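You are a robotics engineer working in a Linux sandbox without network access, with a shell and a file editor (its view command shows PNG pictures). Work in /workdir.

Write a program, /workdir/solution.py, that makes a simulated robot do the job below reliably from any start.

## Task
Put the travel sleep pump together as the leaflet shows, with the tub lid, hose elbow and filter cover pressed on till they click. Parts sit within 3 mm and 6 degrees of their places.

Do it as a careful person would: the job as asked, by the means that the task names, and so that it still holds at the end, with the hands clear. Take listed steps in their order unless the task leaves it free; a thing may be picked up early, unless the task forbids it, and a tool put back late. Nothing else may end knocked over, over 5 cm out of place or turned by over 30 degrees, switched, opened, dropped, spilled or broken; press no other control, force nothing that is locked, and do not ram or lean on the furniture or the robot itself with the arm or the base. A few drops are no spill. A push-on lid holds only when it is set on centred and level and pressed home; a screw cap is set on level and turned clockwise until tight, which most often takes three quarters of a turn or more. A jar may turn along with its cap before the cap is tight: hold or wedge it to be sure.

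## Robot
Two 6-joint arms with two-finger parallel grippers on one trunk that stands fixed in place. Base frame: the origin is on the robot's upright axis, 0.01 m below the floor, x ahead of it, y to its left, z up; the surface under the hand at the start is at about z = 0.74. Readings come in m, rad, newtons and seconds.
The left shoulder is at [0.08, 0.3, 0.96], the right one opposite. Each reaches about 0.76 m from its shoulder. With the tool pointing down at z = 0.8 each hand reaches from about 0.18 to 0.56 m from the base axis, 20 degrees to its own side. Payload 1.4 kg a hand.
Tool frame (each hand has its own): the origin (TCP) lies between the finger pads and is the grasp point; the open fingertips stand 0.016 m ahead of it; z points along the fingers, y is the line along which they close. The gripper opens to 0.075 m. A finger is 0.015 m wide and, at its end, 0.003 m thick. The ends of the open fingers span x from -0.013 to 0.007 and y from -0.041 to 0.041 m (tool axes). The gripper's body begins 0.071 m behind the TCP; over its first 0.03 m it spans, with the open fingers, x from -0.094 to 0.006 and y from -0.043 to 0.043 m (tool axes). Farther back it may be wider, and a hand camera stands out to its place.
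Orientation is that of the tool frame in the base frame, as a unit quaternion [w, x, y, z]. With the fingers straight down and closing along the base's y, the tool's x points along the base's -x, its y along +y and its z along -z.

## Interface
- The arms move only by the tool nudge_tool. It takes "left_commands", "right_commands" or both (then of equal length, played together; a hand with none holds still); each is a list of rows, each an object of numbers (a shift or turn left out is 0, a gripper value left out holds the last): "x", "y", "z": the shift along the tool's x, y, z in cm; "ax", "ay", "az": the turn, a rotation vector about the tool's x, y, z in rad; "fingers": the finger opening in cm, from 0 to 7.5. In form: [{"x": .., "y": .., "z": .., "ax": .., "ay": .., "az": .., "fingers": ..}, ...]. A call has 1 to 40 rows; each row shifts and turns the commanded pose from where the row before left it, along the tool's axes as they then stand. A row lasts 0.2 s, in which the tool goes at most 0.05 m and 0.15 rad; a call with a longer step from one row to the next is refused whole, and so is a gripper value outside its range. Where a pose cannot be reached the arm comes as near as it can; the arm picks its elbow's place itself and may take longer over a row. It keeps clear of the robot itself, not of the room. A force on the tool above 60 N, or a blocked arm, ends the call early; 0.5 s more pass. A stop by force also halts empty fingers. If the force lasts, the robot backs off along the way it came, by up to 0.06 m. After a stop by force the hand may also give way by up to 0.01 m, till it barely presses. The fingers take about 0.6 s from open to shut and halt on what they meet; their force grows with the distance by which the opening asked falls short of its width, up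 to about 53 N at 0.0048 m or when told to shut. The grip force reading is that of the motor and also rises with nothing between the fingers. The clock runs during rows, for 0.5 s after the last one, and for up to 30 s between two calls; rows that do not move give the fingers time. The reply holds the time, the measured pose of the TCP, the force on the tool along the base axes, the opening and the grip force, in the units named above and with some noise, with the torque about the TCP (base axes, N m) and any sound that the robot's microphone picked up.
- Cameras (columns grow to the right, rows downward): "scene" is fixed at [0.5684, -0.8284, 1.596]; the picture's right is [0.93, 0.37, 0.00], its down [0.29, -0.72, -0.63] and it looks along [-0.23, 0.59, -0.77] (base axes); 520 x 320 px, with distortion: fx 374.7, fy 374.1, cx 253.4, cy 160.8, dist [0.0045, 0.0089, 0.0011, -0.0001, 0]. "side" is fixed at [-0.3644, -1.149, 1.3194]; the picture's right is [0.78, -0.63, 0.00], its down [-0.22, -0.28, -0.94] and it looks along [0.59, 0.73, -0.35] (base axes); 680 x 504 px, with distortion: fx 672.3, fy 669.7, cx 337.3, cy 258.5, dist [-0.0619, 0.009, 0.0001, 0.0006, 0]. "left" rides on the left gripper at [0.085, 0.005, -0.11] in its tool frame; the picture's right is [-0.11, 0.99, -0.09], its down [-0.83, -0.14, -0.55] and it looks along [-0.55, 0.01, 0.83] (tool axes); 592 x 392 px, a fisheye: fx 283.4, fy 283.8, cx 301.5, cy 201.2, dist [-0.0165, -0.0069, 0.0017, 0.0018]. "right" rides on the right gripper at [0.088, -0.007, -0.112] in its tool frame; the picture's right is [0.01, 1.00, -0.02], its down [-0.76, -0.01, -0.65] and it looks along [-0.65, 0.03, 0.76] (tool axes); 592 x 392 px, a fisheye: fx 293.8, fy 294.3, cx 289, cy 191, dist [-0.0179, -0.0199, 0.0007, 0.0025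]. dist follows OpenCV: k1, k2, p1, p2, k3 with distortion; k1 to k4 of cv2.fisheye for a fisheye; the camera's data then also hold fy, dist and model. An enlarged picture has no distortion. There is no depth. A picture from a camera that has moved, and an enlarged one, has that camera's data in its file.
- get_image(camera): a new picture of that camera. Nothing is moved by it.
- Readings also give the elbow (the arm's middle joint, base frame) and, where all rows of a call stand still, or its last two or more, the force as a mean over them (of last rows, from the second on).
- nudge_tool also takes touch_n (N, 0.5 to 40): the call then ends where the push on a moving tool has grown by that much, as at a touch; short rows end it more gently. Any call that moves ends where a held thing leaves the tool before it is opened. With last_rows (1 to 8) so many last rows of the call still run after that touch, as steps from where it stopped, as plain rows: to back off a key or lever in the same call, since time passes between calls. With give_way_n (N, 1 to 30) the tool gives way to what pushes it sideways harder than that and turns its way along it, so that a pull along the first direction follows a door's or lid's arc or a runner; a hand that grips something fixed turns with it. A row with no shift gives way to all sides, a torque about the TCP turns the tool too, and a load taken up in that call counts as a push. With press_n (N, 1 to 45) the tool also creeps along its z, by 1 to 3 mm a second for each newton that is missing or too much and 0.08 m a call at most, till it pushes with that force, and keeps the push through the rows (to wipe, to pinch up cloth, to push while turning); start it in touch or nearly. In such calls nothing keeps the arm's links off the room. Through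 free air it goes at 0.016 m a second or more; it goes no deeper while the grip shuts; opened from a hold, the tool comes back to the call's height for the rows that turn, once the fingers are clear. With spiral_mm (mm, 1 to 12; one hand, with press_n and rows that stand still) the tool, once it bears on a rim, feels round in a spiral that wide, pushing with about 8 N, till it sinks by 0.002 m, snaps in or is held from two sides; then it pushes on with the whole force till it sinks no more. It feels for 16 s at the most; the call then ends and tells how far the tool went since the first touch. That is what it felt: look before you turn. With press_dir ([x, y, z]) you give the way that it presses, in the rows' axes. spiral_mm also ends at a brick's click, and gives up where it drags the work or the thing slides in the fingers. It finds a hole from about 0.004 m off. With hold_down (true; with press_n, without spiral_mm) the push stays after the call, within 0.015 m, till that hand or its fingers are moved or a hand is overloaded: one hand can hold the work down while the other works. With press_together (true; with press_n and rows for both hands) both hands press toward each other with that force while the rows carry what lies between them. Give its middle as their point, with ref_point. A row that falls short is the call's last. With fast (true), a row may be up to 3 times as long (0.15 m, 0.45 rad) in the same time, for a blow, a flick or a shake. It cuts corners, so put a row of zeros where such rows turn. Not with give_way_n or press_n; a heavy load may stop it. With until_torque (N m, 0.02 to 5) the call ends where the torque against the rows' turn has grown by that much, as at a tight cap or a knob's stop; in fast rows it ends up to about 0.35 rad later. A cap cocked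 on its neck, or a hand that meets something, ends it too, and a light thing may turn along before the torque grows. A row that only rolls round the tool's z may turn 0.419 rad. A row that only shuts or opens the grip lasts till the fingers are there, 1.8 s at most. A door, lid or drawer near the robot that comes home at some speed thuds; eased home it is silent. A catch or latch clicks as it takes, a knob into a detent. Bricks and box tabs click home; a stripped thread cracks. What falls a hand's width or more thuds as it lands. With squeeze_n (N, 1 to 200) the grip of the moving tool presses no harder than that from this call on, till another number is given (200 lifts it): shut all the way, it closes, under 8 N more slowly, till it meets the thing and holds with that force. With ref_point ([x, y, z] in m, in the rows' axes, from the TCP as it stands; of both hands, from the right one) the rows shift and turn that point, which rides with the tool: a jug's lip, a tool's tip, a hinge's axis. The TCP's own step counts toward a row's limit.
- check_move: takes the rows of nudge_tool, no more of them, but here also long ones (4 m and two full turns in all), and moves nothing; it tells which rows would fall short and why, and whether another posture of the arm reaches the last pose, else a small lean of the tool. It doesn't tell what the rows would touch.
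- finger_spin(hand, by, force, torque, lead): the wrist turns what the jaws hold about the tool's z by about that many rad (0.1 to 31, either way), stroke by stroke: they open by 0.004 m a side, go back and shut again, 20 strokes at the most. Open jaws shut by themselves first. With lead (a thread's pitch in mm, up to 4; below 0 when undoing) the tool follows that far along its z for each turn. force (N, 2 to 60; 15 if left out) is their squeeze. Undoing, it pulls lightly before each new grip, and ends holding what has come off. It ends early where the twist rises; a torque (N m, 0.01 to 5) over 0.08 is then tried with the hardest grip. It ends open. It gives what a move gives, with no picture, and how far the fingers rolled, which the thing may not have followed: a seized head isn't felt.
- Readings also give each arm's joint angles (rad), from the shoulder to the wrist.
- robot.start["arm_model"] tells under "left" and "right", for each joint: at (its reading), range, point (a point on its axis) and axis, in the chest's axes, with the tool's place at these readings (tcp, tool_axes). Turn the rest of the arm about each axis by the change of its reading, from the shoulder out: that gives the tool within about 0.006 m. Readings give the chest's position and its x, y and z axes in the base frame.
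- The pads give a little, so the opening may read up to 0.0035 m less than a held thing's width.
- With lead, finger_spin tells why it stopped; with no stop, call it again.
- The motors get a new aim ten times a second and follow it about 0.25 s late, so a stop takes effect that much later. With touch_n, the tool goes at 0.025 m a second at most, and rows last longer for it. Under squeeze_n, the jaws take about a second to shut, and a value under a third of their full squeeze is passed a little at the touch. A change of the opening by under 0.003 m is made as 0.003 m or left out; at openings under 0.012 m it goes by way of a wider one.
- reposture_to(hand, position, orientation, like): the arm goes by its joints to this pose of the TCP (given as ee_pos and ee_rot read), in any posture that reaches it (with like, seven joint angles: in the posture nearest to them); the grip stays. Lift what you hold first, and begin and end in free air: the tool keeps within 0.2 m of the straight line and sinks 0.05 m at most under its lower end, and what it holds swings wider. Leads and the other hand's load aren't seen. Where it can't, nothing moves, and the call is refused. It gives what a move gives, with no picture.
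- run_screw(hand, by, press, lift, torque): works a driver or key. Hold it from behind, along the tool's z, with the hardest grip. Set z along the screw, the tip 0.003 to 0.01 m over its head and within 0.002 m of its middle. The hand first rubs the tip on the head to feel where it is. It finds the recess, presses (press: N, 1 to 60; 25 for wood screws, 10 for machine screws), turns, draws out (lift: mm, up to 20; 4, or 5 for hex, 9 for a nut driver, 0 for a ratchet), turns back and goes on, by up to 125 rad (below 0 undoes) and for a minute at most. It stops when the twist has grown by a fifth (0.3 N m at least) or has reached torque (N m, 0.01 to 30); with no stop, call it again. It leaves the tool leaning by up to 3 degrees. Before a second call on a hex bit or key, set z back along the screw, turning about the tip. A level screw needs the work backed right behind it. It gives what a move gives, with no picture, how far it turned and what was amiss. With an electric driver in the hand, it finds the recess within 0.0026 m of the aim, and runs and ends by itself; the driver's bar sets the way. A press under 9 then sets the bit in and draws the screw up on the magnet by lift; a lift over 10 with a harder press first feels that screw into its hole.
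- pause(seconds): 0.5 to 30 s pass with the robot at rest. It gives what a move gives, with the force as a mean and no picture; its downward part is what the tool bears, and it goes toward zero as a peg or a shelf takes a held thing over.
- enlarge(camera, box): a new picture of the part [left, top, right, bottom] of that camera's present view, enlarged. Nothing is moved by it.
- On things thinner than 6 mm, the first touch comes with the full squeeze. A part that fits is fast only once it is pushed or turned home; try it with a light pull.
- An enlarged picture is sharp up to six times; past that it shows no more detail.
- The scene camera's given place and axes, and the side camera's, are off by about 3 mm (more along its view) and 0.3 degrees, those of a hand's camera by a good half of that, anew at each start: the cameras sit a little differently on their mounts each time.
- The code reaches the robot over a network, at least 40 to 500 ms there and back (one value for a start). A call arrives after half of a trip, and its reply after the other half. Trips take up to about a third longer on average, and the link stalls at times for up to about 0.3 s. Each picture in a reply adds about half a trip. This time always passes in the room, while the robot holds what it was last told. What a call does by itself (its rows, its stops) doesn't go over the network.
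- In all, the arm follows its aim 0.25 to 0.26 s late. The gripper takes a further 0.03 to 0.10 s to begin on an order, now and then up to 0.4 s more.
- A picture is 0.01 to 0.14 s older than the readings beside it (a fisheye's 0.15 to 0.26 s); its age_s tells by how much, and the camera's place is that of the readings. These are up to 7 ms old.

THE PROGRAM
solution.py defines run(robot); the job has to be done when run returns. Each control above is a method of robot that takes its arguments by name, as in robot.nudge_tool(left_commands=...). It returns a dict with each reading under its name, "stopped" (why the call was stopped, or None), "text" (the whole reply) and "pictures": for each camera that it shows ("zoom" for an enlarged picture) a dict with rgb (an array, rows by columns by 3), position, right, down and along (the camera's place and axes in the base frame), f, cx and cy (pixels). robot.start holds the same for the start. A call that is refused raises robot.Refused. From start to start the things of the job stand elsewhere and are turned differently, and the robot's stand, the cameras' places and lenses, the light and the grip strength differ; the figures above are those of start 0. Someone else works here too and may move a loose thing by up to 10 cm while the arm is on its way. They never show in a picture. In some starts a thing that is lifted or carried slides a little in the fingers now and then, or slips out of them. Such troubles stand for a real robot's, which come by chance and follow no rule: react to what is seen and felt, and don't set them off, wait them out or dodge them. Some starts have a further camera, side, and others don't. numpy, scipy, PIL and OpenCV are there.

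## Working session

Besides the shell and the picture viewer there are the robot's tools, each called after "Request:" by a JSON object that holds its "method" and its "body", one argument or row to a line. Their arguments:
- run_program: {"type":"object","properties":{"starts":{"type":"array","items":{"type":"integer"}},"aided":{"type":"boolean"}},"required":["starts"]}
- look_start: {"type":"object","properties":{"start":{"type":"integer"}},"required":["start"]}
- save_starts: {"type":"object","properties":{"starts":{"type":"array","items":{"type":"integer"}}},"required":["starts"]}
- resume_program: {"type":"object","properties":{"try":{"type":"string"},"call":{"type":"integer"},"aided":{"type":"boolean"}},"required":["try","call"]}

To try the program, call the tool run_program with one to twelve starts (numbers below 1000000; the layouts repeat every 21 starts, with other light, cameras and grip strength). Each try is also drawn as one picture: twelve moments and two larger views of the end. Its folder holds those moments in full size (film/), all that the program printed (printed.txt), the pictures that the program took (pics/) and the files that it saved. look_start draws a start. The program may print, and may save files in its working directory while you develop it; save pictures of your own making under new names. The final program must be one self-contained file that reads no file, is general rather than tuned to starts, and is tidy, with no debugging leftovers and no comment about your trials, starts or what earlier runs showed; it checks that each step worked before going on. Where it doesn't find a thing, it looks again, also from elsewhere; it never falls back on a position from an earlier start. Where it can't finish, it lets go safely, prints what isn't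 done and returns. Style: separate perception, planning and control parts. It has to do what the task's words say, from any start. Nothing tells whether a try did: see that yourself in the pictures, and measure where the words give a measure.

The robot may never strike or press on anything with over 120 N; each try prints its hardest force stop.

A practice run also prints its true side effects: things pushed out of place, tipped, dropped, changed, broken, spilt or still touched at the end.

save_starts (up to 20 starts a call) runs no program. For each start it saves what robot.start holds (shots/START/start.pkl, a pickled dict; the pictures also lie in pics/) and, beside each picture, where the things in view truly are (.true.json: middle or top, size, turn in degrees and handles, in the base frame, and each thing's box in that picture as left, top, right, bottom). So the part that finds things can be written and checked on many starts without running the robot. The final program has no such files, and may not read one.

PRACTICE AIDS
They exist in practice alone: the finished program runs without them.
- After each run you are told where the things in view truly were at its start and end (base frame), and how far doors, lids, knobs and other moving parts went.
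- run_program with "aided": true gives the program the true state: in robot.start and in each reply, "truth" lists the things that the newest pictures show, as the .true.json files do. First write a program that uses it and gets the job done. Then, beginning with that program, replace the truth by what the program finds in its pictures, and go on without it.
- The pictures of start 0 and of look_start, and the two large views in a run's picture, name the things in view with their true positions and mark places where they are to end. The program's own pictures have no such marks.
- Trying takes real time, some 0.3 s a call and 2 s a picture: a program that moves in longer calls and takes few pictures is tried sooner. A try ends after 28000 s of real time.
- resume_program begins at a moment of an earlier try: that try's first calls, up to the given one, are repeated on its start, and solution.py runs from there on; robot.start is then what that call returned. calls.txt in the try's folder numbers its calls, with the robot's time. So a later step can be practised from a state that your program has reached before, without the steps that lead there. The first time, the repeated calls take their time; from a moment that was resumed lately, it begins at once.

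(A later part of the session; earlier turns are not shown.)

```bash
cd /workdir && wc -l src/*.py dev/*.py
```

```text
    95 src/a_geometry.py
    96 src/b_arm.py
    56 src/c_camera.py
   142 src/d_shape.py
   260 src/e_things.py
   175 src/f_fit.py
   182 src/g_world.py
    91 src/h_eyes.py
   167 src/i_search.py
   253 src/j_planner.py
   116 src/k_paths.py
   117 src/l_driver.py
   135 src/m_handling.py
   110 src/n_survey.py
    20 dev/board1.py
    41 dev/calfinger.py
    66 dev/calib.py
    21 dev/col1.py
     3 dev/ed.py
    27 dev/exp_servo.py
    18 dev/kin1.py
    39 dev/kin2.py
    10 dev/kin3.py
    70 dev/models.py
    12 dev/mont.py
    11 dev/plan1.py
    65 dev/rig.py
    30 dev/run_survey.py
    12 dev/s1.py
    10 dev/s2.py
    22 dev/seed.py
    47 dev/seeded.py
     6 dev/self1.py
    13 dev/tbl.py
    18 dev/top1.py
    52 dev/tracing.py
     6 dev/truthlib.py
    11 dev/viz.py
    19 dev/waveplot.py
  2644 total
```

```bash
cd /workdir && cat src/a_geometry.py src/b_arm.py src/c_camera.py
```

```text
import contextlib
import itertools
import math

import cv2
import numpy as np
from scipy import ndimage, optimize, spatial
from scipy.spatial.transform import Rotation

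# ======================================================================================
# Geometry: poses are 4 x 4 matrices, lengths are metres.
# ======================================================================================

MM = 0.001
DEG = math.pi / 180
UP = np.array([0.0, 0.0, 1.0])


def pose(position=(0, 0, 0), rotation=None):
    result = np.eye(4)
    result[:3, 3] = position
    if rotation is not None:
        result[:3, :3] = rotation
    return result


def poses(positions, rotations):
    result = np.zeros(rotations.shape[:-2] + (4, 4))
    result[..., :3, :3], result[..., :3, 3], result[..., 3, 3] = rotations, positions, 1
    return result


def turns(axis, angles):
    """Rotation matrices about the x, y or z axis (0, 1 or 2)."""
    first, second = (axis + 1) % 3, (axis + 2) % 3
    result = np.zeros(np.shape(angles) + (3, 3))
    result[..., axis, axis] = 1
    result[..., first, first] = result[..., second, second] = np.cos(angles)
    result[..., second, first] = np.sin(angles)
    result[..., first, second] = -result[..., second, first]
    return result


def turn(vector):
    """The rotation matrix of a rotation vector."""
    return cv2.Rodrigues(np.asarray(vector, float))[0]


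def turn_vector(rotation):
    return Rotation.from_matrix(rotation).as_rotvec()


def level_pose(position, heading):
    return pose(position, turn([0, 0, heading]))


def heading_of(frame):
    return math.atan2(frame[1, 0], frame[0, 0])


def inverse(frame):
    rotation = np.swapaxes(frame[..., :3, :3], -1, -2)
    return poses(-(rotation @ frame[..., :3, 3:])[..., 0], rotation)


def apply(frame, points):
    """Points carried by a pose, or by each of several."""
    if frame.ndim == 2:
        return np.asarray(points) @ frame[:3, :3].T + frame[:3, 3]
    return points @ np.swapaxes(frame[..., :3, :3], -1, -2) + frame[..., None, :3, 3]


def shifted(frame, offset):
    """The pose moved by an offset given in the outer frame."""
    return poses(frame[..., :3, 3] + offset, frame[..., :3, :3])


def gap(first, second):
    """Distance and angle between two poses."""
    return (float(np.linalg.norm(first[:3, 3] - second[:3, 3])),
            float(np.linalg.norm(turn_vector(first[:3, :3].T @ second[:3, :3]))))


def blend(first, second, share):
    rotation = first[:3, :3] @ turn(share * turn_vector(first[:3, :3].T @ second[:3, :3]))
    return pose(first[:3, 3] + share * (second[:3, 3] - first[:3, 3]), rotation)


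def unit(vectors):
    vectors = np.asarray(vectors, float)
    return vectors / np.maximum(np.linalg.norm(vectors, axis=-1, keepdims=True), 1e-12)


def wrap(angle):
    return (angle + math.pi) % (2 * math.pi) - math.pi
from a_geometry import *  # build: drop

# ======================================================================================
# Models: the arms, the cameras and the things of the job.
# ======================================================================================

HANDS = ("left", "right")
LEAST_BEND = 0.2                            # an elbow straighter than this follows its aim badly
FINGERS_DOWN = np.diag([-1.0, 1.0, -1.0])


class Kinematics:
    """Closed-form kinematics of one arm: a swivel, three pitch joints, a wrist swing and a roll.

    Postures are held as (swivel, shoulder, elbow, pitch, swing, roll). Swivel is the azimuth of
    the arm's plane, and swing and roll are zero with the tool square to that plane."""

    def __init__(self, model, chest):
        used = [0, 1, 3, 4, 5, 6]
        at, limits = np.array(model["at"])[used], np.array(model["range"])[used]
        points, axes = np.array(model["point"])[used] + chest, np.array(model["axis"])[used]
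        tool = pose(np.array(model["tcp"]) + chest, np.array(model["tool_axes"]).T)
        outward = np.cross(axes[1], UP)
        wrist = points[5] + axes[5] * np.dot(points[4] - points[5], axes[5])
        links = np.diff([points[1], points[2], points[3], wrist], axis=0)
        self.foot = np.array([*points[0, :2], points[1, 2]])
        self.shoulder_offset = np.dot(points[1] - points[0], outward)
        self.lengths = np.linalg.norm(links, axis=1)
        self.zeros = wrap(np.arctan2(links @ outward, links[:, 2]) - np.cumsum(at[1:4]))
        self.wrist = apply(inverse(tool), wrist)
        self.signs = np.sign([axes[0, 2], 1, 1, 1, np.dot(axes[4], np.cross(links[2], axes[1])),
                              np.dot(axes[5], tool[:3, 2])])
        self.origin = np.array([0, 0, 0, 0, math.pi / 2, 0])
        self.limits = np.sort((limits - self.origin[:, None]) * self.signs[:, None], axis=1)

    def posture(self, readings):
        return (np.delete(readings, 2) - self.origin) * self.signs

    def skeleton(self, postures):
        """Shoulder, elbow, pitch joint and wrist centre: (..., 4, 3)."""
        postures = np.asarray(postures)
        angles = np.cumsum(postures[..., 1:4], axis=-1) + self.zeros
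        lead = np.zeros(angles.shape[:-1] + (1,))
        out = self.shoulder_offset + np.concatenate([lead, np.cumsum(self.lengths * np.sin(angles), -1)], -1)
        rise = np.concatenate([lead, np.cumsum(self.lengths * np.cos(angles), -1)], -1)
        swivel = postures[..., :1]
        return self.foot + np.stack([out * np.cos(swivel), out * np.sin(swivel), rise], axis=-1)

    def links(self, postures):
        """Frames of the upper arm, the forearm and the wrist link, each with z along the link."""
        postures = np.asarray(postures)
        angles = np.cumsum(postures[..., 1:4], axis=-1) + self.zeros
        return poses(self.skeleton(postures)[..., :3, :], turns(2, postures[..., :1]) @ turns(1, angles))

    def forward(self, postures):
        postures = np.asarray(postures)
        link = self.links(postures)[..., 2, :, :]
        rotation = link[..., :3, :3] @ turns(0, -postures[..., 4]) @ turns(2, postures[..., 5])
        return poses(link[..., :3, 3] + link[..., :3, 2] * self.lengths[2] - rotation @ self.wrist, rotation)

    def levers(self, postures, point):
        """How a point of the tool moves for a turn of each joint: (..., 6, 3)."""
        tool, links = self.forward(postures), self.links(postures)
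        side = links[..., 0, :3, 1]
        axes = np.stack([UP + 0 * side, side, side, side, -links[..., 2, :3, 0], tool[..., :3, 2]], axis=-2)
        joints = self.skeleton(postures)[..., [0, 0, 1, 2, 3, 3], :]
        joints[..., 0, :] = self.foot
        return np.cross(axes, (tool[..., :3, :3] @ point + tool[..., :3, 3])[..., None, :] - joints)

    def margin(self, postures):
        """How far (rad) postures stay from the nearest joint limit and from a straight elbow."""
        bend = postures[..., 2] + self.zeros[1] - self.zeros[0]
        free = np.minimum(postures - self.limits[:, 0], self.limits[:, 1] - postures).min(axis=-1)
        return np.minimum(free, bend - LEAST_BEND)

    def solve(self, tools):
        """Postures for tool poses; the elbow is straight where a pose is out of reach."""
        tools = np.asarray(tools)
        along, across = tools[..., :3, 2], tools[..., :3, 0]
        wrist = tools[..., :3, 3] + tools[..., :3, :3] @ self.wrist - self.foot
        swivel = np.arctan2(wrist[..., 1], wrist[..., 0])
        outward = np.stack([np.cos(swivel), np.sin(swivel), 0 * swivel], axis=-1)
        side = np.cross(UP, outward)
        swing = np.arcsin(np.clip((along * side).sum(-1), -1, 1))
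        lean = np.arctan2((along * outward).sum(-1), along[..., 2]) % (2 * math.pi)
        square = outward * np.cos(lean)[..., None] - UP * np.sin(lean)[..., None]
        roll = np.arctan2((np.cross(square, across) * along).sum(-1), (square * across).sum(-1))
        upper, fore, last = self.lengths
        out = np.hypot(wrist[..., 0], wrist[..., 1]) - self.shoulder_offset - last * np.sin(lean)
        rise = wrist[..., 2] - last * np.cos(lean)
        cosine = (out ** 2 + rise ** 2 - upper ** 2 - fore ** 2) / (2 * upper * fore)
        bend = np.arccos(np.clip(cosine, -1, 1))
        first = np.arctan2(out, rise) - np.arctan2(fore * np.sin(bend), upper + fore * np.cos(bend))
        sums = np.stack([first, first + bend, lean], axis=-1) - self.zeros
        pitches = np.diff(sums, axis=-1, prepend=0)
        return np.concatenate([swivel[..., None], pitches, swing[..., None], roll[..., None]], axis=-1)
from b_arm import *  # build: drop

HUES = np.float32([[0.33, 0.34, 0.33], [1, 0, -1], [-0.5, 1, -0.5]])


class Picture:
    """An image together with the camera that took it."""

    def __init__(self, data):
        axes = np.column_stack([data["right"], data["down"], data["along"]])
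        self.pose = pose(data["position"], Rotation.from_matrix(axes).as_matrix())
        self.rgb = np.ascontiguousarray(data["rgb"])
        self.size = np.array(self.rgb.shape[1::-1])
        self.focal = np.array([data["f"], data.get("fy", data["f"])])
        self.centre = np.array([data["cx"], data["cy"]])
        self.lens = data.get("model")
        self.distortion = np.array(data.get("dist", ()), float)
        self.camera, self.cast = None, (0, 0)
        self._slopes = {}

    def pixels(self, local):
        """Where points, given in the camera's own frame, show."""
        flat = local[..., :2] / np.maximum(local[..., 2:], 1e-4)
        if self.lens == "fisheye":
            radius = np.maximum(np.linalg.norm(flat, axis=-1, keepdims=True), 1e-9)
            angle = np.arctan(radius)
            flat = flat * angle * np.polyval([*self.distortion[::-1], 1], angle ** 2) / radius
        elif len(self.distortion):
            square = np.minimum((flat ** 2).sum(axis=-1, keepdims=True), 1.5)
            flat = flat * np.polyval([*self.distortion[1::-1], 1], square)
        return flat * self.focal + self.centre

    def project(self, points):
        return self.pixels(apply(inverse(self.pose), points))

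    def colours(self):
        """Lightness against the picture's usual one, red over blue and green over magenta."""
        colours = cv2.transform(np.log(cv2.GaussianBlur(self.rgb.astype(np.float32), (0, 0), 1) + 8), HUES)
        return colours - np.float32([np.percentile(colours[::4, ::4, 0], 60), *self.cast])

    def colour_cast(self):
        """The tint of the light, given that most light surfaces in view are grey."""
        colours = self.colours()
        return np.median(colours[colours[..., 0] > -0.2], axis=0)[1:]

    def slopes(self, grain):
        """Colour gradients along x and y for details of about `grain` pixels, and their noise level."""
        level = int(np.clip(round(math.log2(max(grain, 0.5)) + 0.2), 0, 4))
        if level not in self._slopes:
            blur = 0.8 * 2 ** level
            tones = np.log(cv2.GaussianBlur(self.rgb.astype(np.float32), (0, 0), blur) + 60)
            tones = cv2.transform(tones, HUES * np.float32([[1], [0.7], [0.8]]))
            slopes = [cv2.Scharr(tones, cv2.CV_32F, 1 - axis, axis, scale=blur / 13) for axis in (0, 1)]
            noise = float(np.median(np.linalg.norm(slopes[0][::4, ::4], axis=2)))
            self._slopes[level] = slopes, 0.008 + 1.2 * noise
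        return self._slopes[level]
```

```bash
cd /workdir && cat src/d_shape.py src/e_things.py
```

```text
from c_camera import *  # build: drop

DARK, ANY, BRIGHT = -1, 0, 1

# Bounds on a colour's lightness, its red over blue and its green over magenta, as logarithms.
ANY_COLOUR = (-9, -9, -9), (9, 9, 9)
PALE = (-0.45, -0.25, -0.12), (9, 0.3, 0.12)
GREY = (-1.1, -0.25, -0.12), (0.4, 0.27, 0.12)
BLACK = (-9, -0.3, -0.12), (-0.4, 0.3, 0.1)
BLUE = (-9, -9, -9), (9, -0.3, 0.15)
GREEN = (-9, -9, 0.12), (9, 0.1, 9)
WOOD = (-9, 0.3, -9), (9, 9, 9)


def outline(half_x, half_y, radius, pieces=6):
    """A rectangle with rounded corners, counter-clockwise."""
    quarters = []
    for index, corner in enumerate([(1, 1), (-1, 1), (-1, -1), (1, -1)]):
        angles = (index + np.linspace(0, 1, pieces + 1 if radius else 1)) * math.pi / 2
        if radius >= max(half_x, half_y):
            angles = angles[:-1]
        centre = np.array(corner) * (half_x - radius, half_y - radius)
        quarters.append(centre + radius * np.column_stack([np.cos(angles), np.sin(angles)]))
    return np.vstack(quarters)


def box_planes(low, high):
    """Six half spaces (normal, offset); a point is inside where normal . point < offset for all."""
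    return np.vstack([np.column_stack([np.eye(3), high]), np.column_stack([-np.eye(3), -np.asarray(low)])])


def carry_planes(frame, planes):
    normals = planes[..., :3] @ frame[:3, :3].T
    return np.concatenate([normals, planes[..., 3:] + (normals @ frame[:3, 3])[..., None]], axis=-1)


class Shape:
    """What is known of a thing's form: the edges that may show in a picture, and convex
    blocks that stand for its bulk. It is described in millimetres at nominal size."""

    def __init__(self, colour=ANY_COLOUR, contrast=1.0):
        self.colour, self.contrast = colour, contrast
        self.ends = np.zeros((0, 2, 3))
        self.faces = np.zeros((0, 2, 3))    # the normals on both sides of an edge
        self.outward = np.zeros((0, 3))
        self.weights = np.zeros((0, 2))     # how well an edge shows as an outline and as a crease
        self.tones = np.zeros(0)            # whether the inner side of an outline is dark or bright
        self.blocks = np.zeros((0, 6, 4))

    def _add_edges(self, starts, stops, first, second, weights, tone, frame, outward=None):
        count = len(starts)
        faces = np.stack([np.broadcast_to(first, (count, 3)), np.broadcast_to(second, (count, 3))], axis=1)
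        outward = faces.sum(axis=1) if outward is None else outward
        self.ends = np.vstack([self.ends, apply(frame, np.stack([starts, stops], axis=1)) * MM])
        self.faces = np.vstack([self.faces, faces @ frame[:3, :3].T])
        self.outward = np.vstack([self.outward, unit(outward) @ frame[:3, :3].T])
        self.weights = np.vstack([self.weights, np.broadcast_to(weights, (count, 2))])
        self.tones = np.append(self.tones, np.full(count, tone))

    def solid(self, half, profile, at=(0, 0, 0), radius=0, tone=ANY, crease=0.5, weight=1.0, axes=None):
        """A convex body: a rounded rectangle, drawn in at each (height, inset) of the profile."""
        frame = pose(at, axes)
        rings = np.array([np.insert(outline(half[0] - inset, half[1] - inset, radius and max(radius - inset, 0.1)),
                                    2, height, axis=1) for height, inset in profile])
        onward = np.roll(rings, -1, axis=1)
        sides = unit(np.cross((onward - rings)[:-1], np.diff(rings, axis=0)))
        layers = [-UP, *sides, UP]
        for index, ring in enumerate(rings):
            self._add_edges(ring, onward[index], layers[index], layers[index + 1], (weight, crease), tone, frame)
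        for index, side in enumerate(sides):
            self._add_edges(rings[index], rings[index + 1], side, np.roll(side, 1, axis=0),
                            (weight, 0 if radius else crease), tone, frame)
        return self

    def mark(self, half, at, radius=0, tone=ANY, weight=1.0, axes=None):
        """The border of a print or of an opening on a flat face."""
        ring = np.insert(outline(*half, radius), 2, 0, axis=1)
        onward = np.roll(ring, -1, axis=0)
        self._add_edges(ring, onward, UP, np.zeros(3), (weight, 0), tone, pose(at, axes),
                        outward=np.cross(onward - ring, UP))
        return self

    def line(self, points, outward, facing, tone):
        """A stretch of outline that shows from one side."""
        self._add_edges(points[:-1], points[1:], facing, np.zeros(3), (1, 0), tone, np.eye(4), outward)
        return self

    def block(self, half, heights, at=(0, 0, 0), axes=None):
        planes = box_planes((-half[0], -half[1], heights[0]), (*half, heights[1]))
        self.blocks = np.vstack([self.blocks, [carry_planes(pose(at, axes), planes) * (1, 1, 1, MM)]])
        return self

    def post(self, radius, heights, at=(0, 0, 0), axes=np.eye(3)):
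        """The bulk of a cylinder, as blocks that lie within it."""
        for step in range(4):
            self.block((radius * math.cos(math.pi / 8), radius * math.sin(math.pi / 8)), heights, at,
                       axes @ turn([0, 0, step * math.pi / 4]))
        return self

    def walls(self, outer, inner, heights, at=(0, 0, 0)):
        middle, thickness = np.add(outer, inner) / 2, np.subtract(outer, inner) / 2
        for side in (1, -1):
            self.block((thickness[0], outer[1]), heights, np.add(at, (side * middle[0], 0, 0)))
            self.block((outer[0], thickness[1]), heights, np.add(at, (0, side * middle[1], 0)))
        return self

    def finish(self):
        corners = self.ends.reshape(-1, 3)
        self.middle = (corners.min(axis=0) + corners.max(axis=0)) / 2
        self.radius = np.linalg.norm(corners - self.middle, axis=1).max()
        points = np.linspace(self.ends[:, 0], self.ends[:, 1], 12).reshape(-1, 3)
        points = points[np.argsort(-np.linalg.norm(points - self.middle, axis=1))]
        self.points = points[np.unique(np.round((points - self.middle) / (self.radius / 5)), axis=0,
                                       return_index=True)[1]]
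        return self


def chamfered(low, high, foot=0.0, top=0.0):
    """The profile of a body with cut edges."""
    return (([(low, foot)] if foot else []) + [(low + foot, 0), (high - top, 0)] + ([(high, top)] if top else []))


def rounded(low, high, foot=0.0, top=0.0):
    """The profile of a body with rounded edges."""
    quarter = [(1 - math.cos(angle), 1 - math.sin(angle)) for angle in np.linspace(0, math.pi / 2, 4)]
    lower = [(low + foot * rise, foot * inset) for rise, inset in quarter] if foot else [(low, 0)]
    upper = [(high - top * rise, top * inset) for rise, inset in quarter[::-1]] if top else [(high, 0)]
    return lower + upper


def hidden(eye, points, blocks, shrink=0.4 * MM):
    """Which points have a block between them and the eye. A camera's own housing hides nothing."""
    blocks = blocks[(blocks[..., :3] @ eye - blocks[..., 3]).max(axis=1) > 20 * MM]
    if not len(blocks) or not len(points):
        return np.zeros(len(points), bool)
    normals = blocks[..., :3].transpose(1, 0, 2)
    slack = (blocks[..., 3].T - shrink - normals @ eye)[..., None].astype(np.float32)
    rates = (normals @ (points - eye).T).astype(np.float32) + np.float32(1e-12)
    crossing = slack / rates
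    enter = np.where(rates < 0, crossing, 0).max(axis=0)
    leave = np.where(rates > 0, crossing, 1).min(axis=0)
    return (enter < np.minimum(leave, 1)).any(axis=0)
from d_shape import *  # build: drop

FRONT, BACK, SIDEWAYS = turns(0, math.pi / 2), turns(0, -math.pi / 2), turns(2, math.pi / 2)
BAY, HOLDER, KNOB = (66, 0, 0), (-45, 32, 0), (-10, -35, 0)


def pump_shape():
    """x runs to the tub's bay, y to the pump's back, and z up from the table."""
    shape = Shape().solid((104, 67.4), rounded(0, 16, 2, 2), (-2.2, 0, 0), 12.4, DARK, crease=0, weight=0.6)
    shape.block((100, 66), (0, 15))
    body = (-42, 0, 0)
    shape.solid((65, 68), rounded(16, 82, 4.3, 4.3), body, 14, crease=0, weight=0.7)
    shape.block((64.5, 57), (16, 81), body).block((54, 67.5), (16, 81), body).block((61, 64), (16, 82), body)
    shape.mark((28, 17), (-70, -35, 82.5), tone=DARK).mark((25.1, 14.05), (-70, -35, 82.5), tone=BRIGHT)
    shape.solid((13.9, 13.9), chamfered(82, 89, 0, 1.5), KNOB, 13.9, DARK, crease=0).post(13.9, (82, 89), KNOB)
    shape.solid((25.4, 14.3), chamfered(82, 94), HOLDER, tone=DARK, crease=0.3).block((25.4, 14.3), (82, 93.5), HOLDER)
    shape.solid((37.6, 64.6), chamfered(16, 40), BAY, crease=0.7).walls((37.6, 64.6), (29.4, 56.4), (14, 37), BAY)
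    shape.walls((37.6, 64.6), (32.4, 59.4), (14, 40), BAY)
    shape.mark((29.4, 56.4), (66, 0, 37), tone=DARK, weight=0.7).mark((26, 26), (66, 0, 16.3), 26, BRIGHT)
    for vent in range(-6, 7, 2):
        shape.mark((1, 9), (6 * vent - 43, -68.1, 35), tone=DARK, weight=0.4, axes=FRONT)
    return shape.finish()


def tub_shape():
    shape = Shape(PALE, 0.6).solid((29, 56), chamfered(0.5, 60), crease=0.8).walls((29, 56), (26, 53), (0, 60))
    shape.mark((26, 53), (0, 0, 60)).mark((26, 53), (0, 0, 4), weight=0.4).block((28, 55), (0, 4))
    for side, axes in ((-1, FRONT), (1, BACK)):
        shape.mark((18, 0.6), (0, 56.1 * side, 45), tone=DARK, axes=axes).block((2, 5.8), (4, 39), (24 * side, 0, 0))
    return shape.finish()


def slab_shape(half, height, chamfer, colour):
    shape = Shape(colour).solid(half, chamfered(0, height, chamfer, chamfer), crease=0.4)
    return shape.block(half, (0.2, height - 0.2)).finish()


def seal_shape():
    shape = Shape(BLUE).solid((29, 56), rounded(4, 9, 1.3, 1.3), radius=1, crease=0)
    shape.walls((28.8, 55.8), (22, 49), (4, 9)).walls((25.6, 52.6), (22, 49), (0, 8))
    return shape.mark((22, 49), (0, 0, 8.5), weight=0.8).mark((22, 49), (0, 0, 0.3), weight=0.8).finish()


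def lid_shape():
    shape = Shape(BLACK).solid((29, 56), rounded(4.7, 16.2, 2, 2), radius=5, tone=DARK, crease=0)
    shape.solid((21.6, 48.6), chamfered(0, 4.7), tone=DARK, crease=0, weight=0.2)
    shape.block((28, 55), (4.7, 16.2)).block((21.6, 48.6), (0, 5))
    shape.solid((15, 15), chamfered(16.2, 30), radius=15, crease=0.8).post(15, (16.2, 28.5))
    return shape.mark((11.2, 11.2), (0, 0, 29), 11.2, DARK).finish()


def elbow_shape():
    """The plug points down and the spout along y."""
    shape = Shape(PALE).solid((11, 11), chamfered(0, 14, 1.5), radius=11, crease=0.3).post(11, (1, 14))
    shape.solid((13.5, 13.5), chamfered(14, 46, 1, 4), radius=13.5, crease=0.4).post(13.5, (15, 43))
    shape.solid((11, 11), chamfered(0, 34, 0, 1), (0, 0, 31), 11, crease=0.3, axes=BACK)
    shape.post(11, (0, 33), (0, 0, 31), BACK).block((7, 7), (40, 46))
    return shape.mark((9.1, 9.1), (0, 34, 31), 9.1, DARK, axes=BACK).finish()


def pleated_shape():
    shape = slab_shape((22, 3), 30, 0.8, PALE)
    for (side, axes), pleat in itertools.product(((-1, FRONT), (1, BACK)), (-18, -6, 6, 18)):
        shape.mark((0.5, 12), (pleat, 3 * side, 15), tone=DARK, weight=0.4, axes=axes)
    return shape


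def cover_shape():
    shape = Shape(BLACK).solid((29, 18), rounded(0, 34, 1.35, 1.35), radius=1.35, tone=DARK, crease=0)
    for slot in range(-4, 5):
        shape.mark((1.06, 11), (5 * slot, 0, 34), tone=DARK, weight=0.4)
    return shape.block((28.8, 17.8), (0, 34)).finish()


def board_shape(fixtures):
    """A parts board with its rails and clips, each given as (middle, half size, height, corner radius)."""
    shape = Shape(WOOD).solid((100, 130), chamfered(0, 8), radius=10).block((97, 127), (0, 6))
    for middle, half, height, radius in fixtures:
        shape.solid(half, chamfered(8, height), (*middle, 0), radius).block(half, (0, height - 2), (*middle, 0))
    return shape.finish()


def leaflet_shape():
    """A sheet that leans back on a stand from its lower edge, toward x."""
    lean = turns(1, 30 * DEG)
    shape = Shape().solid((1, 210), chamfered(0, 303), axes=lean)
    return shape.block((50, 210), (0, 303), 49 * lean[:, 0], lean).finish()


class Grip:
    """Two opposite patches that the pads can take. They lie across y of `axes` and reach `half` along its x and z."""

    def __init__(self, at, axes, width, half, penalty=0.0):
        self.at, self.axes, self.penalty = np.array(at) * MM, axes, penalty
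        self.width, self.half = width * MM, np.array(half) * MM


def resting_poses(shape, symmetries):
    """The ways in which a shape can lie on a table: (rotation, height of its origin, how steady it is)."""
    points = np.unique(shape.ends.reshape(-1, 3).round(5), axis=0)
    hull = spatial.ConvexHull(points)
    weight_at = shape.middle * (0.4, 0.4, 1)
    rests = []
    for *normal, offset in np.unique(hull.equations.round(4), axis=0):
        rotation = Rotation.align_vectors([-UP], [normal])[0].as_matrix()
        turned, centre = points @ rotation.T, rotation @ weight_at
        footprint = cv2.convexHull((turned[turned[:, 2] < offset + 0.3 * MM, :2] / MM).astype(np.float32))
        steadiness = cv2.pointPolygonTest(footprint, tuple(centre[:2] / MM), True) * MM / (centre[2] - offset)
        rests.append((rotation, -offset, steadiness))
    kept = []
    for rest in sorted(rests, key=lambda rest: -rest[2] * (1 + 0.01 * rest[0][2, 2])):
        if rest[2] > 0.02 and all(np.max(rest[0][2] @ symmetries[:, :3, :3] @ other[0][2]) < 0.9 for other in kept):
            kept.append(rest)
    return kept


class Part:
    """A part and how it goes onto the pump; lengths are given in millimetres.

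    seat: where its origin ends up on the pump. lead: how far above that it first meets its guides.
    short: how far above the seat it may be let go. pushes: (spot, finger opening) for pushing it home.
    flips: the axes about which half a turn leaves it as it was."""

    def __init__(self, name, shape, seat, lead, short, grips, pushes, clicks=False, flips=(2,), squeeze=25):
        self.name, self.shape, self.grips, self.clicks, self.squeeze = name, shape, grips, clicks, squeeze
        self.seat, self.lead, self.short = np.array(seat) * MM, lead * MM, short * MM
        self.pushes = [(np.array(spot) * MM, opening * MM) for spot, opening in pushes]
        self.symmetries = np.array([np.eye(4)] + [pose(shape.middle, turns(axis, math.pi)) @ pose(-shape.middle)
                                                  for axis in flips])
        self.rests = resting_poses(shape, self.symmetries)
        self.topples = any(rotation[2, 2] > 0.9 and steadiness < 0.4 for rotation, _, steadiness in self.rests)


def rim_grips(half, thickness, height, half_height):
    """Grips across a frame's width and on each of its four sides."""
    grips = [Grip((0, 0, height), SIDEWAYS, 2 * half[0], (30, half_height))]
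    for side in (1, -1):
        grips += [Grip((side * (half[0] - thickness / 2), 0, height), SIDEWAYS, thickness, (30, half_height)),
                  Grip((0, side * (half[1] - thickness / 2), height), np.eye(3), thickness, (18, half_height))]
    return grips


def slab_grips(half, height, edge_penalty):
    middle = (0, 0, height / 2)
    return [Grip(middle, np.eye(3), 2 * half[1], (half[0] - 1, height / 2 - 1)),
            Grip(middle, SIDEWAYS, 2 * half[0], (half[1] - 1, height / 2 - 1), edge_penalty)]


def elbow_grips():
    grips = [Grip((0, 10.25, 31), np.eye(3), 47.5, (0, 10))] * 3
    grips += [Grip((0, 0, 29), turns(2, angle * DEG), 27, (0, 13)) for angle in range(45, 136, 15)]
    return grips + [Grip((0, 24, 31), turns(1, angle * DEG) @ FRONT, 22, (0, 8), 0.5) for angle in (0, 90)]


PUMP, LEAFLET = "pump", "leaflet"
PARTS = [
    Part("water tub", tub_shape(), (66, 0, 16), 24, 6, rim_grips((29, 56), 3, 48, 12),
         [((27.5, 0, 60), 0)]),
    Part("baffle", slab_shape((25.5, 1.75), 51, 0.8, GREY), (66, 0, 20), 56, 22, slab_grips((25.6, 1.75), 51, 0.5),
         [((0, 0, 51), 0)], flips=(0, 1, 2)),
    Part("tub seal", seal_shape(), (66, 0, 72), 4, 3, rim_grips((29, 56), 7, 6.5, 2.5),
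         [((25.5, 0, 9), 0), ((-25.5, 0, 9), 0)]),
    Part("tub lid", lid_shape(), (66, 0, 76.3), 5, 1,
         [Grip((0, 0, 10.5), SIDEWAYS, 58, (20, 4.5))] * 4
         + [Grip((0, 0, 23), turns(2, angle * DEG), 30, (0, 7), 0.3) for angle in range(0, 180, 15)],
         [((0, 0, 16.2), 40)], clicks=True),
    Part("hose elbow", elbow_shape(), (66, 0, 92.3), 14, 3, elbow_grips(),
         [((0, 0, 46), 0)], clicks=True, flips=()),
    Part("pleated filter", pleated_shape(), (-45, 24.1, 82), 12, 6, slab_grips((22, 3), 30, 0),
         [((0, 0, 30), 0)], flips=(0, 1, 2)),
    Part("coarse filter", slab_shape((22, 5.5), 30, 1, GREEN), (-45, 37.4, 82), 12, 6, slab_grips((22, 5.5), 30, 0),
         [((0, 0, 30), 0)], flips=(0, 1, 2)),
    Part("filter cover", cover_shape(), (-45, 32, 82), 30, 5,
         [Grip((0, 0, 17), np.eye(3), 36, (27, 16)), Grip((0, 0, 17), SIDEWAYS, 58, (16, 16), 0.1)],
         [((0, 0, 34), 0)], clicks=True),
]
BOARDS = {
    "tub board": board_shape([((48, 32), (37, 4), 20, 0), ((48, 100), (37, 4), 20, 0),
                              ((-48, -26), (37, 4), 16, 0), ((-48, -96), (37, 4), 16, 0),
                              ((-75, 70), (3, 6), 22, 0), ((-24, 70), (3, 6), 22, 0)]),
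    "filter board": board_shape([((45, 60), (16, 16), 18, 16), ((23, -30), (3, 10), 18, 0), ((67, -30), (3, 10), 18, 0),
                                 ((23, -88), (3, 7), 18, 0), ((67, -88), (3, 7), 18, 0)]),
}
SHAPES = {PUMP: pump_shape(), LEAFLET: leaflet_shape(), **BOARDS, **{part.name: part.shape for part in PARTS}}
STANDING_FLAT = (PUMP, LEAFLET, *BOARDS)

# The hand in its tool frame, in millimetres. A section is (z, least x, most x, least y, most y); for
# a finger, y counts outward from its pad.
FINGER = [(16, -6, 6.5, 0, 3), (-13, -27, 7, 0, 8), (-40, -48, 7, 0, 18), (-57, -75, 7, 0, 24),
          (-64, -100, 7, 0, 26), (-80, -100, 7, 0, 26)]
FINGER_GRAIN = (5, 10, 16, 20, 28)
PALM = [(-66, -97, 7, -45, 45), (-101, -97, 7, -45, 45)]
WRIST = [(-101, -74, -14, -30, 30), (-198, -74, -14, -30, 30)]
ARM_LINKS = [[(0, -45, 45, -45, 45), (300, -45, 45, -45, 45)], [(-40, -90, 40, -40, 40), (270, -40, 35, -40, 40)],
             [(-35, -95, 35, -36, 36), (100, -95, 35, -32, 32)]]
WIDEST = 75 * MM
TIP_CORNERS = np.array([[-5.5, 0, 16], [6, 0, 16]]) * MM


def fingertip_shape(opening):
    """The outline of both fingertips as the hand's own camera sees it."""
    outline_points = np.array([(6.3, 13.2, -26.3), (6.1, 7.67, -12.7), (6.6, 2.44, 14.3), (5.6, 1.84, 14.8),
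                               (5.6, 0.2, 14.8), (-4.3, 0.05, 14.8), (-16.7, 0.07, 1.7), (-39.7, 1.1, -28.3)])
    outward = np.array([(0, 1, 0), (0, 1, 0), (0, 1, 1), (0, 0, 1), (0, -1, 1), (0, -1, 0), (0, -1, 0)], float)
    shape = Shape()
    for mirror in ((1, 1, 1), (1, -1, 1)):
        shape.line((outline_points + (0, opening / MM / 2, 0)) * mirror, outward * mirror, (1, 0, 0), DARK)
    return shape.finish()


class Loft:
    """The convex block between two sections, as half spaces and as points on its skin."""

    def __init__(self, sections, grain, frame=np.eye(4), side=0):
        corners = np.array([[[(x, y * (side or 1), z) for y in spans[2:]] for x in spans[:2]]
                            for z, *spans in sections])
        corners = apply(frame, corners * MM)
        self.side = side
        self.planes = []
        for axis, end in itertools.product(range(3), range(2)):
            face = corners.take(end, axis)
            normal = unit(np.cross(face[1, 1] - face[0, 0], face[1, 0] - face[0, 1]))
            normal *= np.sign(normal @ (face.mean(axis=(0, 1)) - corners.mean(axis=(0, 1, 2))))
            self.planes.append([*normal, (face @ normal).max()])
        shares = [np.linspace(0, 1, 1 + math.ceil(np.linalg.norm(np.diff(corners, axis=axis), axis=-1).mean()
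                                                  / (grain * MM))) for axis in range(3)]
        grid = np.einsum("ai,bj,ck,ijkd->abcd", *[np.column_stack([1 - share, share]) for share in shares], corners)
        skin = np.ones(grid.shape[:3], bool)
        skin[1:-1, 1:-1, 1:-1] = False
        self.points = grid[skin]


class Bulk:
    """The room that an arm takes up, and how far each point of its skin should stay from other things."""

    def __init__(self, mount):
        back = apply(mount, (0, 0, -15 * MM))
        reach = np.array([-44, 0, -125]) * MM - back
        across = unit(np.cross(reach, UP))
        stalk = pose(back, np.column_stack([across, np.cross(unit(reach), across), unit(reach)]))
        lofts = [Loft(FINGER[index:index + 2], grain, side=side)
                 for side in (1, -1) for index, grain in enumerate(FINGER_GRAIN)]
        lofts += [Loft(PALM, 22), Loft(WRIST, 30), Loft([(-27, -12, 12, -12, 12), (-2, -12, 12, -12, 12)], 13, mount),
                  Loft([(0, -6, 6, -6, 6), (np.linalg.norm(reach) / MM, -6, 6, -6, 6)], 20, stalk)]
        self.links = [Loft(sections, 50) for sections in ARM_LINKS]
        self.planes = np.array([loft.planes for loft in lofts])
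        self.plane_travel = self.planes[..., 1:2] * np.array([[[0, 0, 0, loft.side / 2]] for loft in lofts])
        self.points = np.vstack([loft.points for loft in lofts])
        self.point_travel = np.vstack([np.tile([0, loft.side / 2, 0], (len(loft.points), 1)) for loft in lofts])
        self.allowance = np.concatenate([MM + 0.04 * np.linalg.norm(self.points - (0, 0, 16 * MM), axis=1),
                                         np.full(sum(len(link.points) for link in self.links[1:]), 15 * MM)])

    def skin(self, tools, links, openings):
        hand = self.points + self.point_travel * np.reshape(openings, (-1, 1, 1))
        return np.concatenate([apply(tools, hand)] + [apply(links[:, index], self.links[index].points)
                                                      for index in (1, 2)], axis=1)

    def blocks(self, tool, links, opening):
        return np.vstack([carry_planes(tool, self.planes + self.plane_travel * opening),
                          [carry_planes(frame, np.array(link.planes)) for frame, link in zip(links, self.links)]])
```

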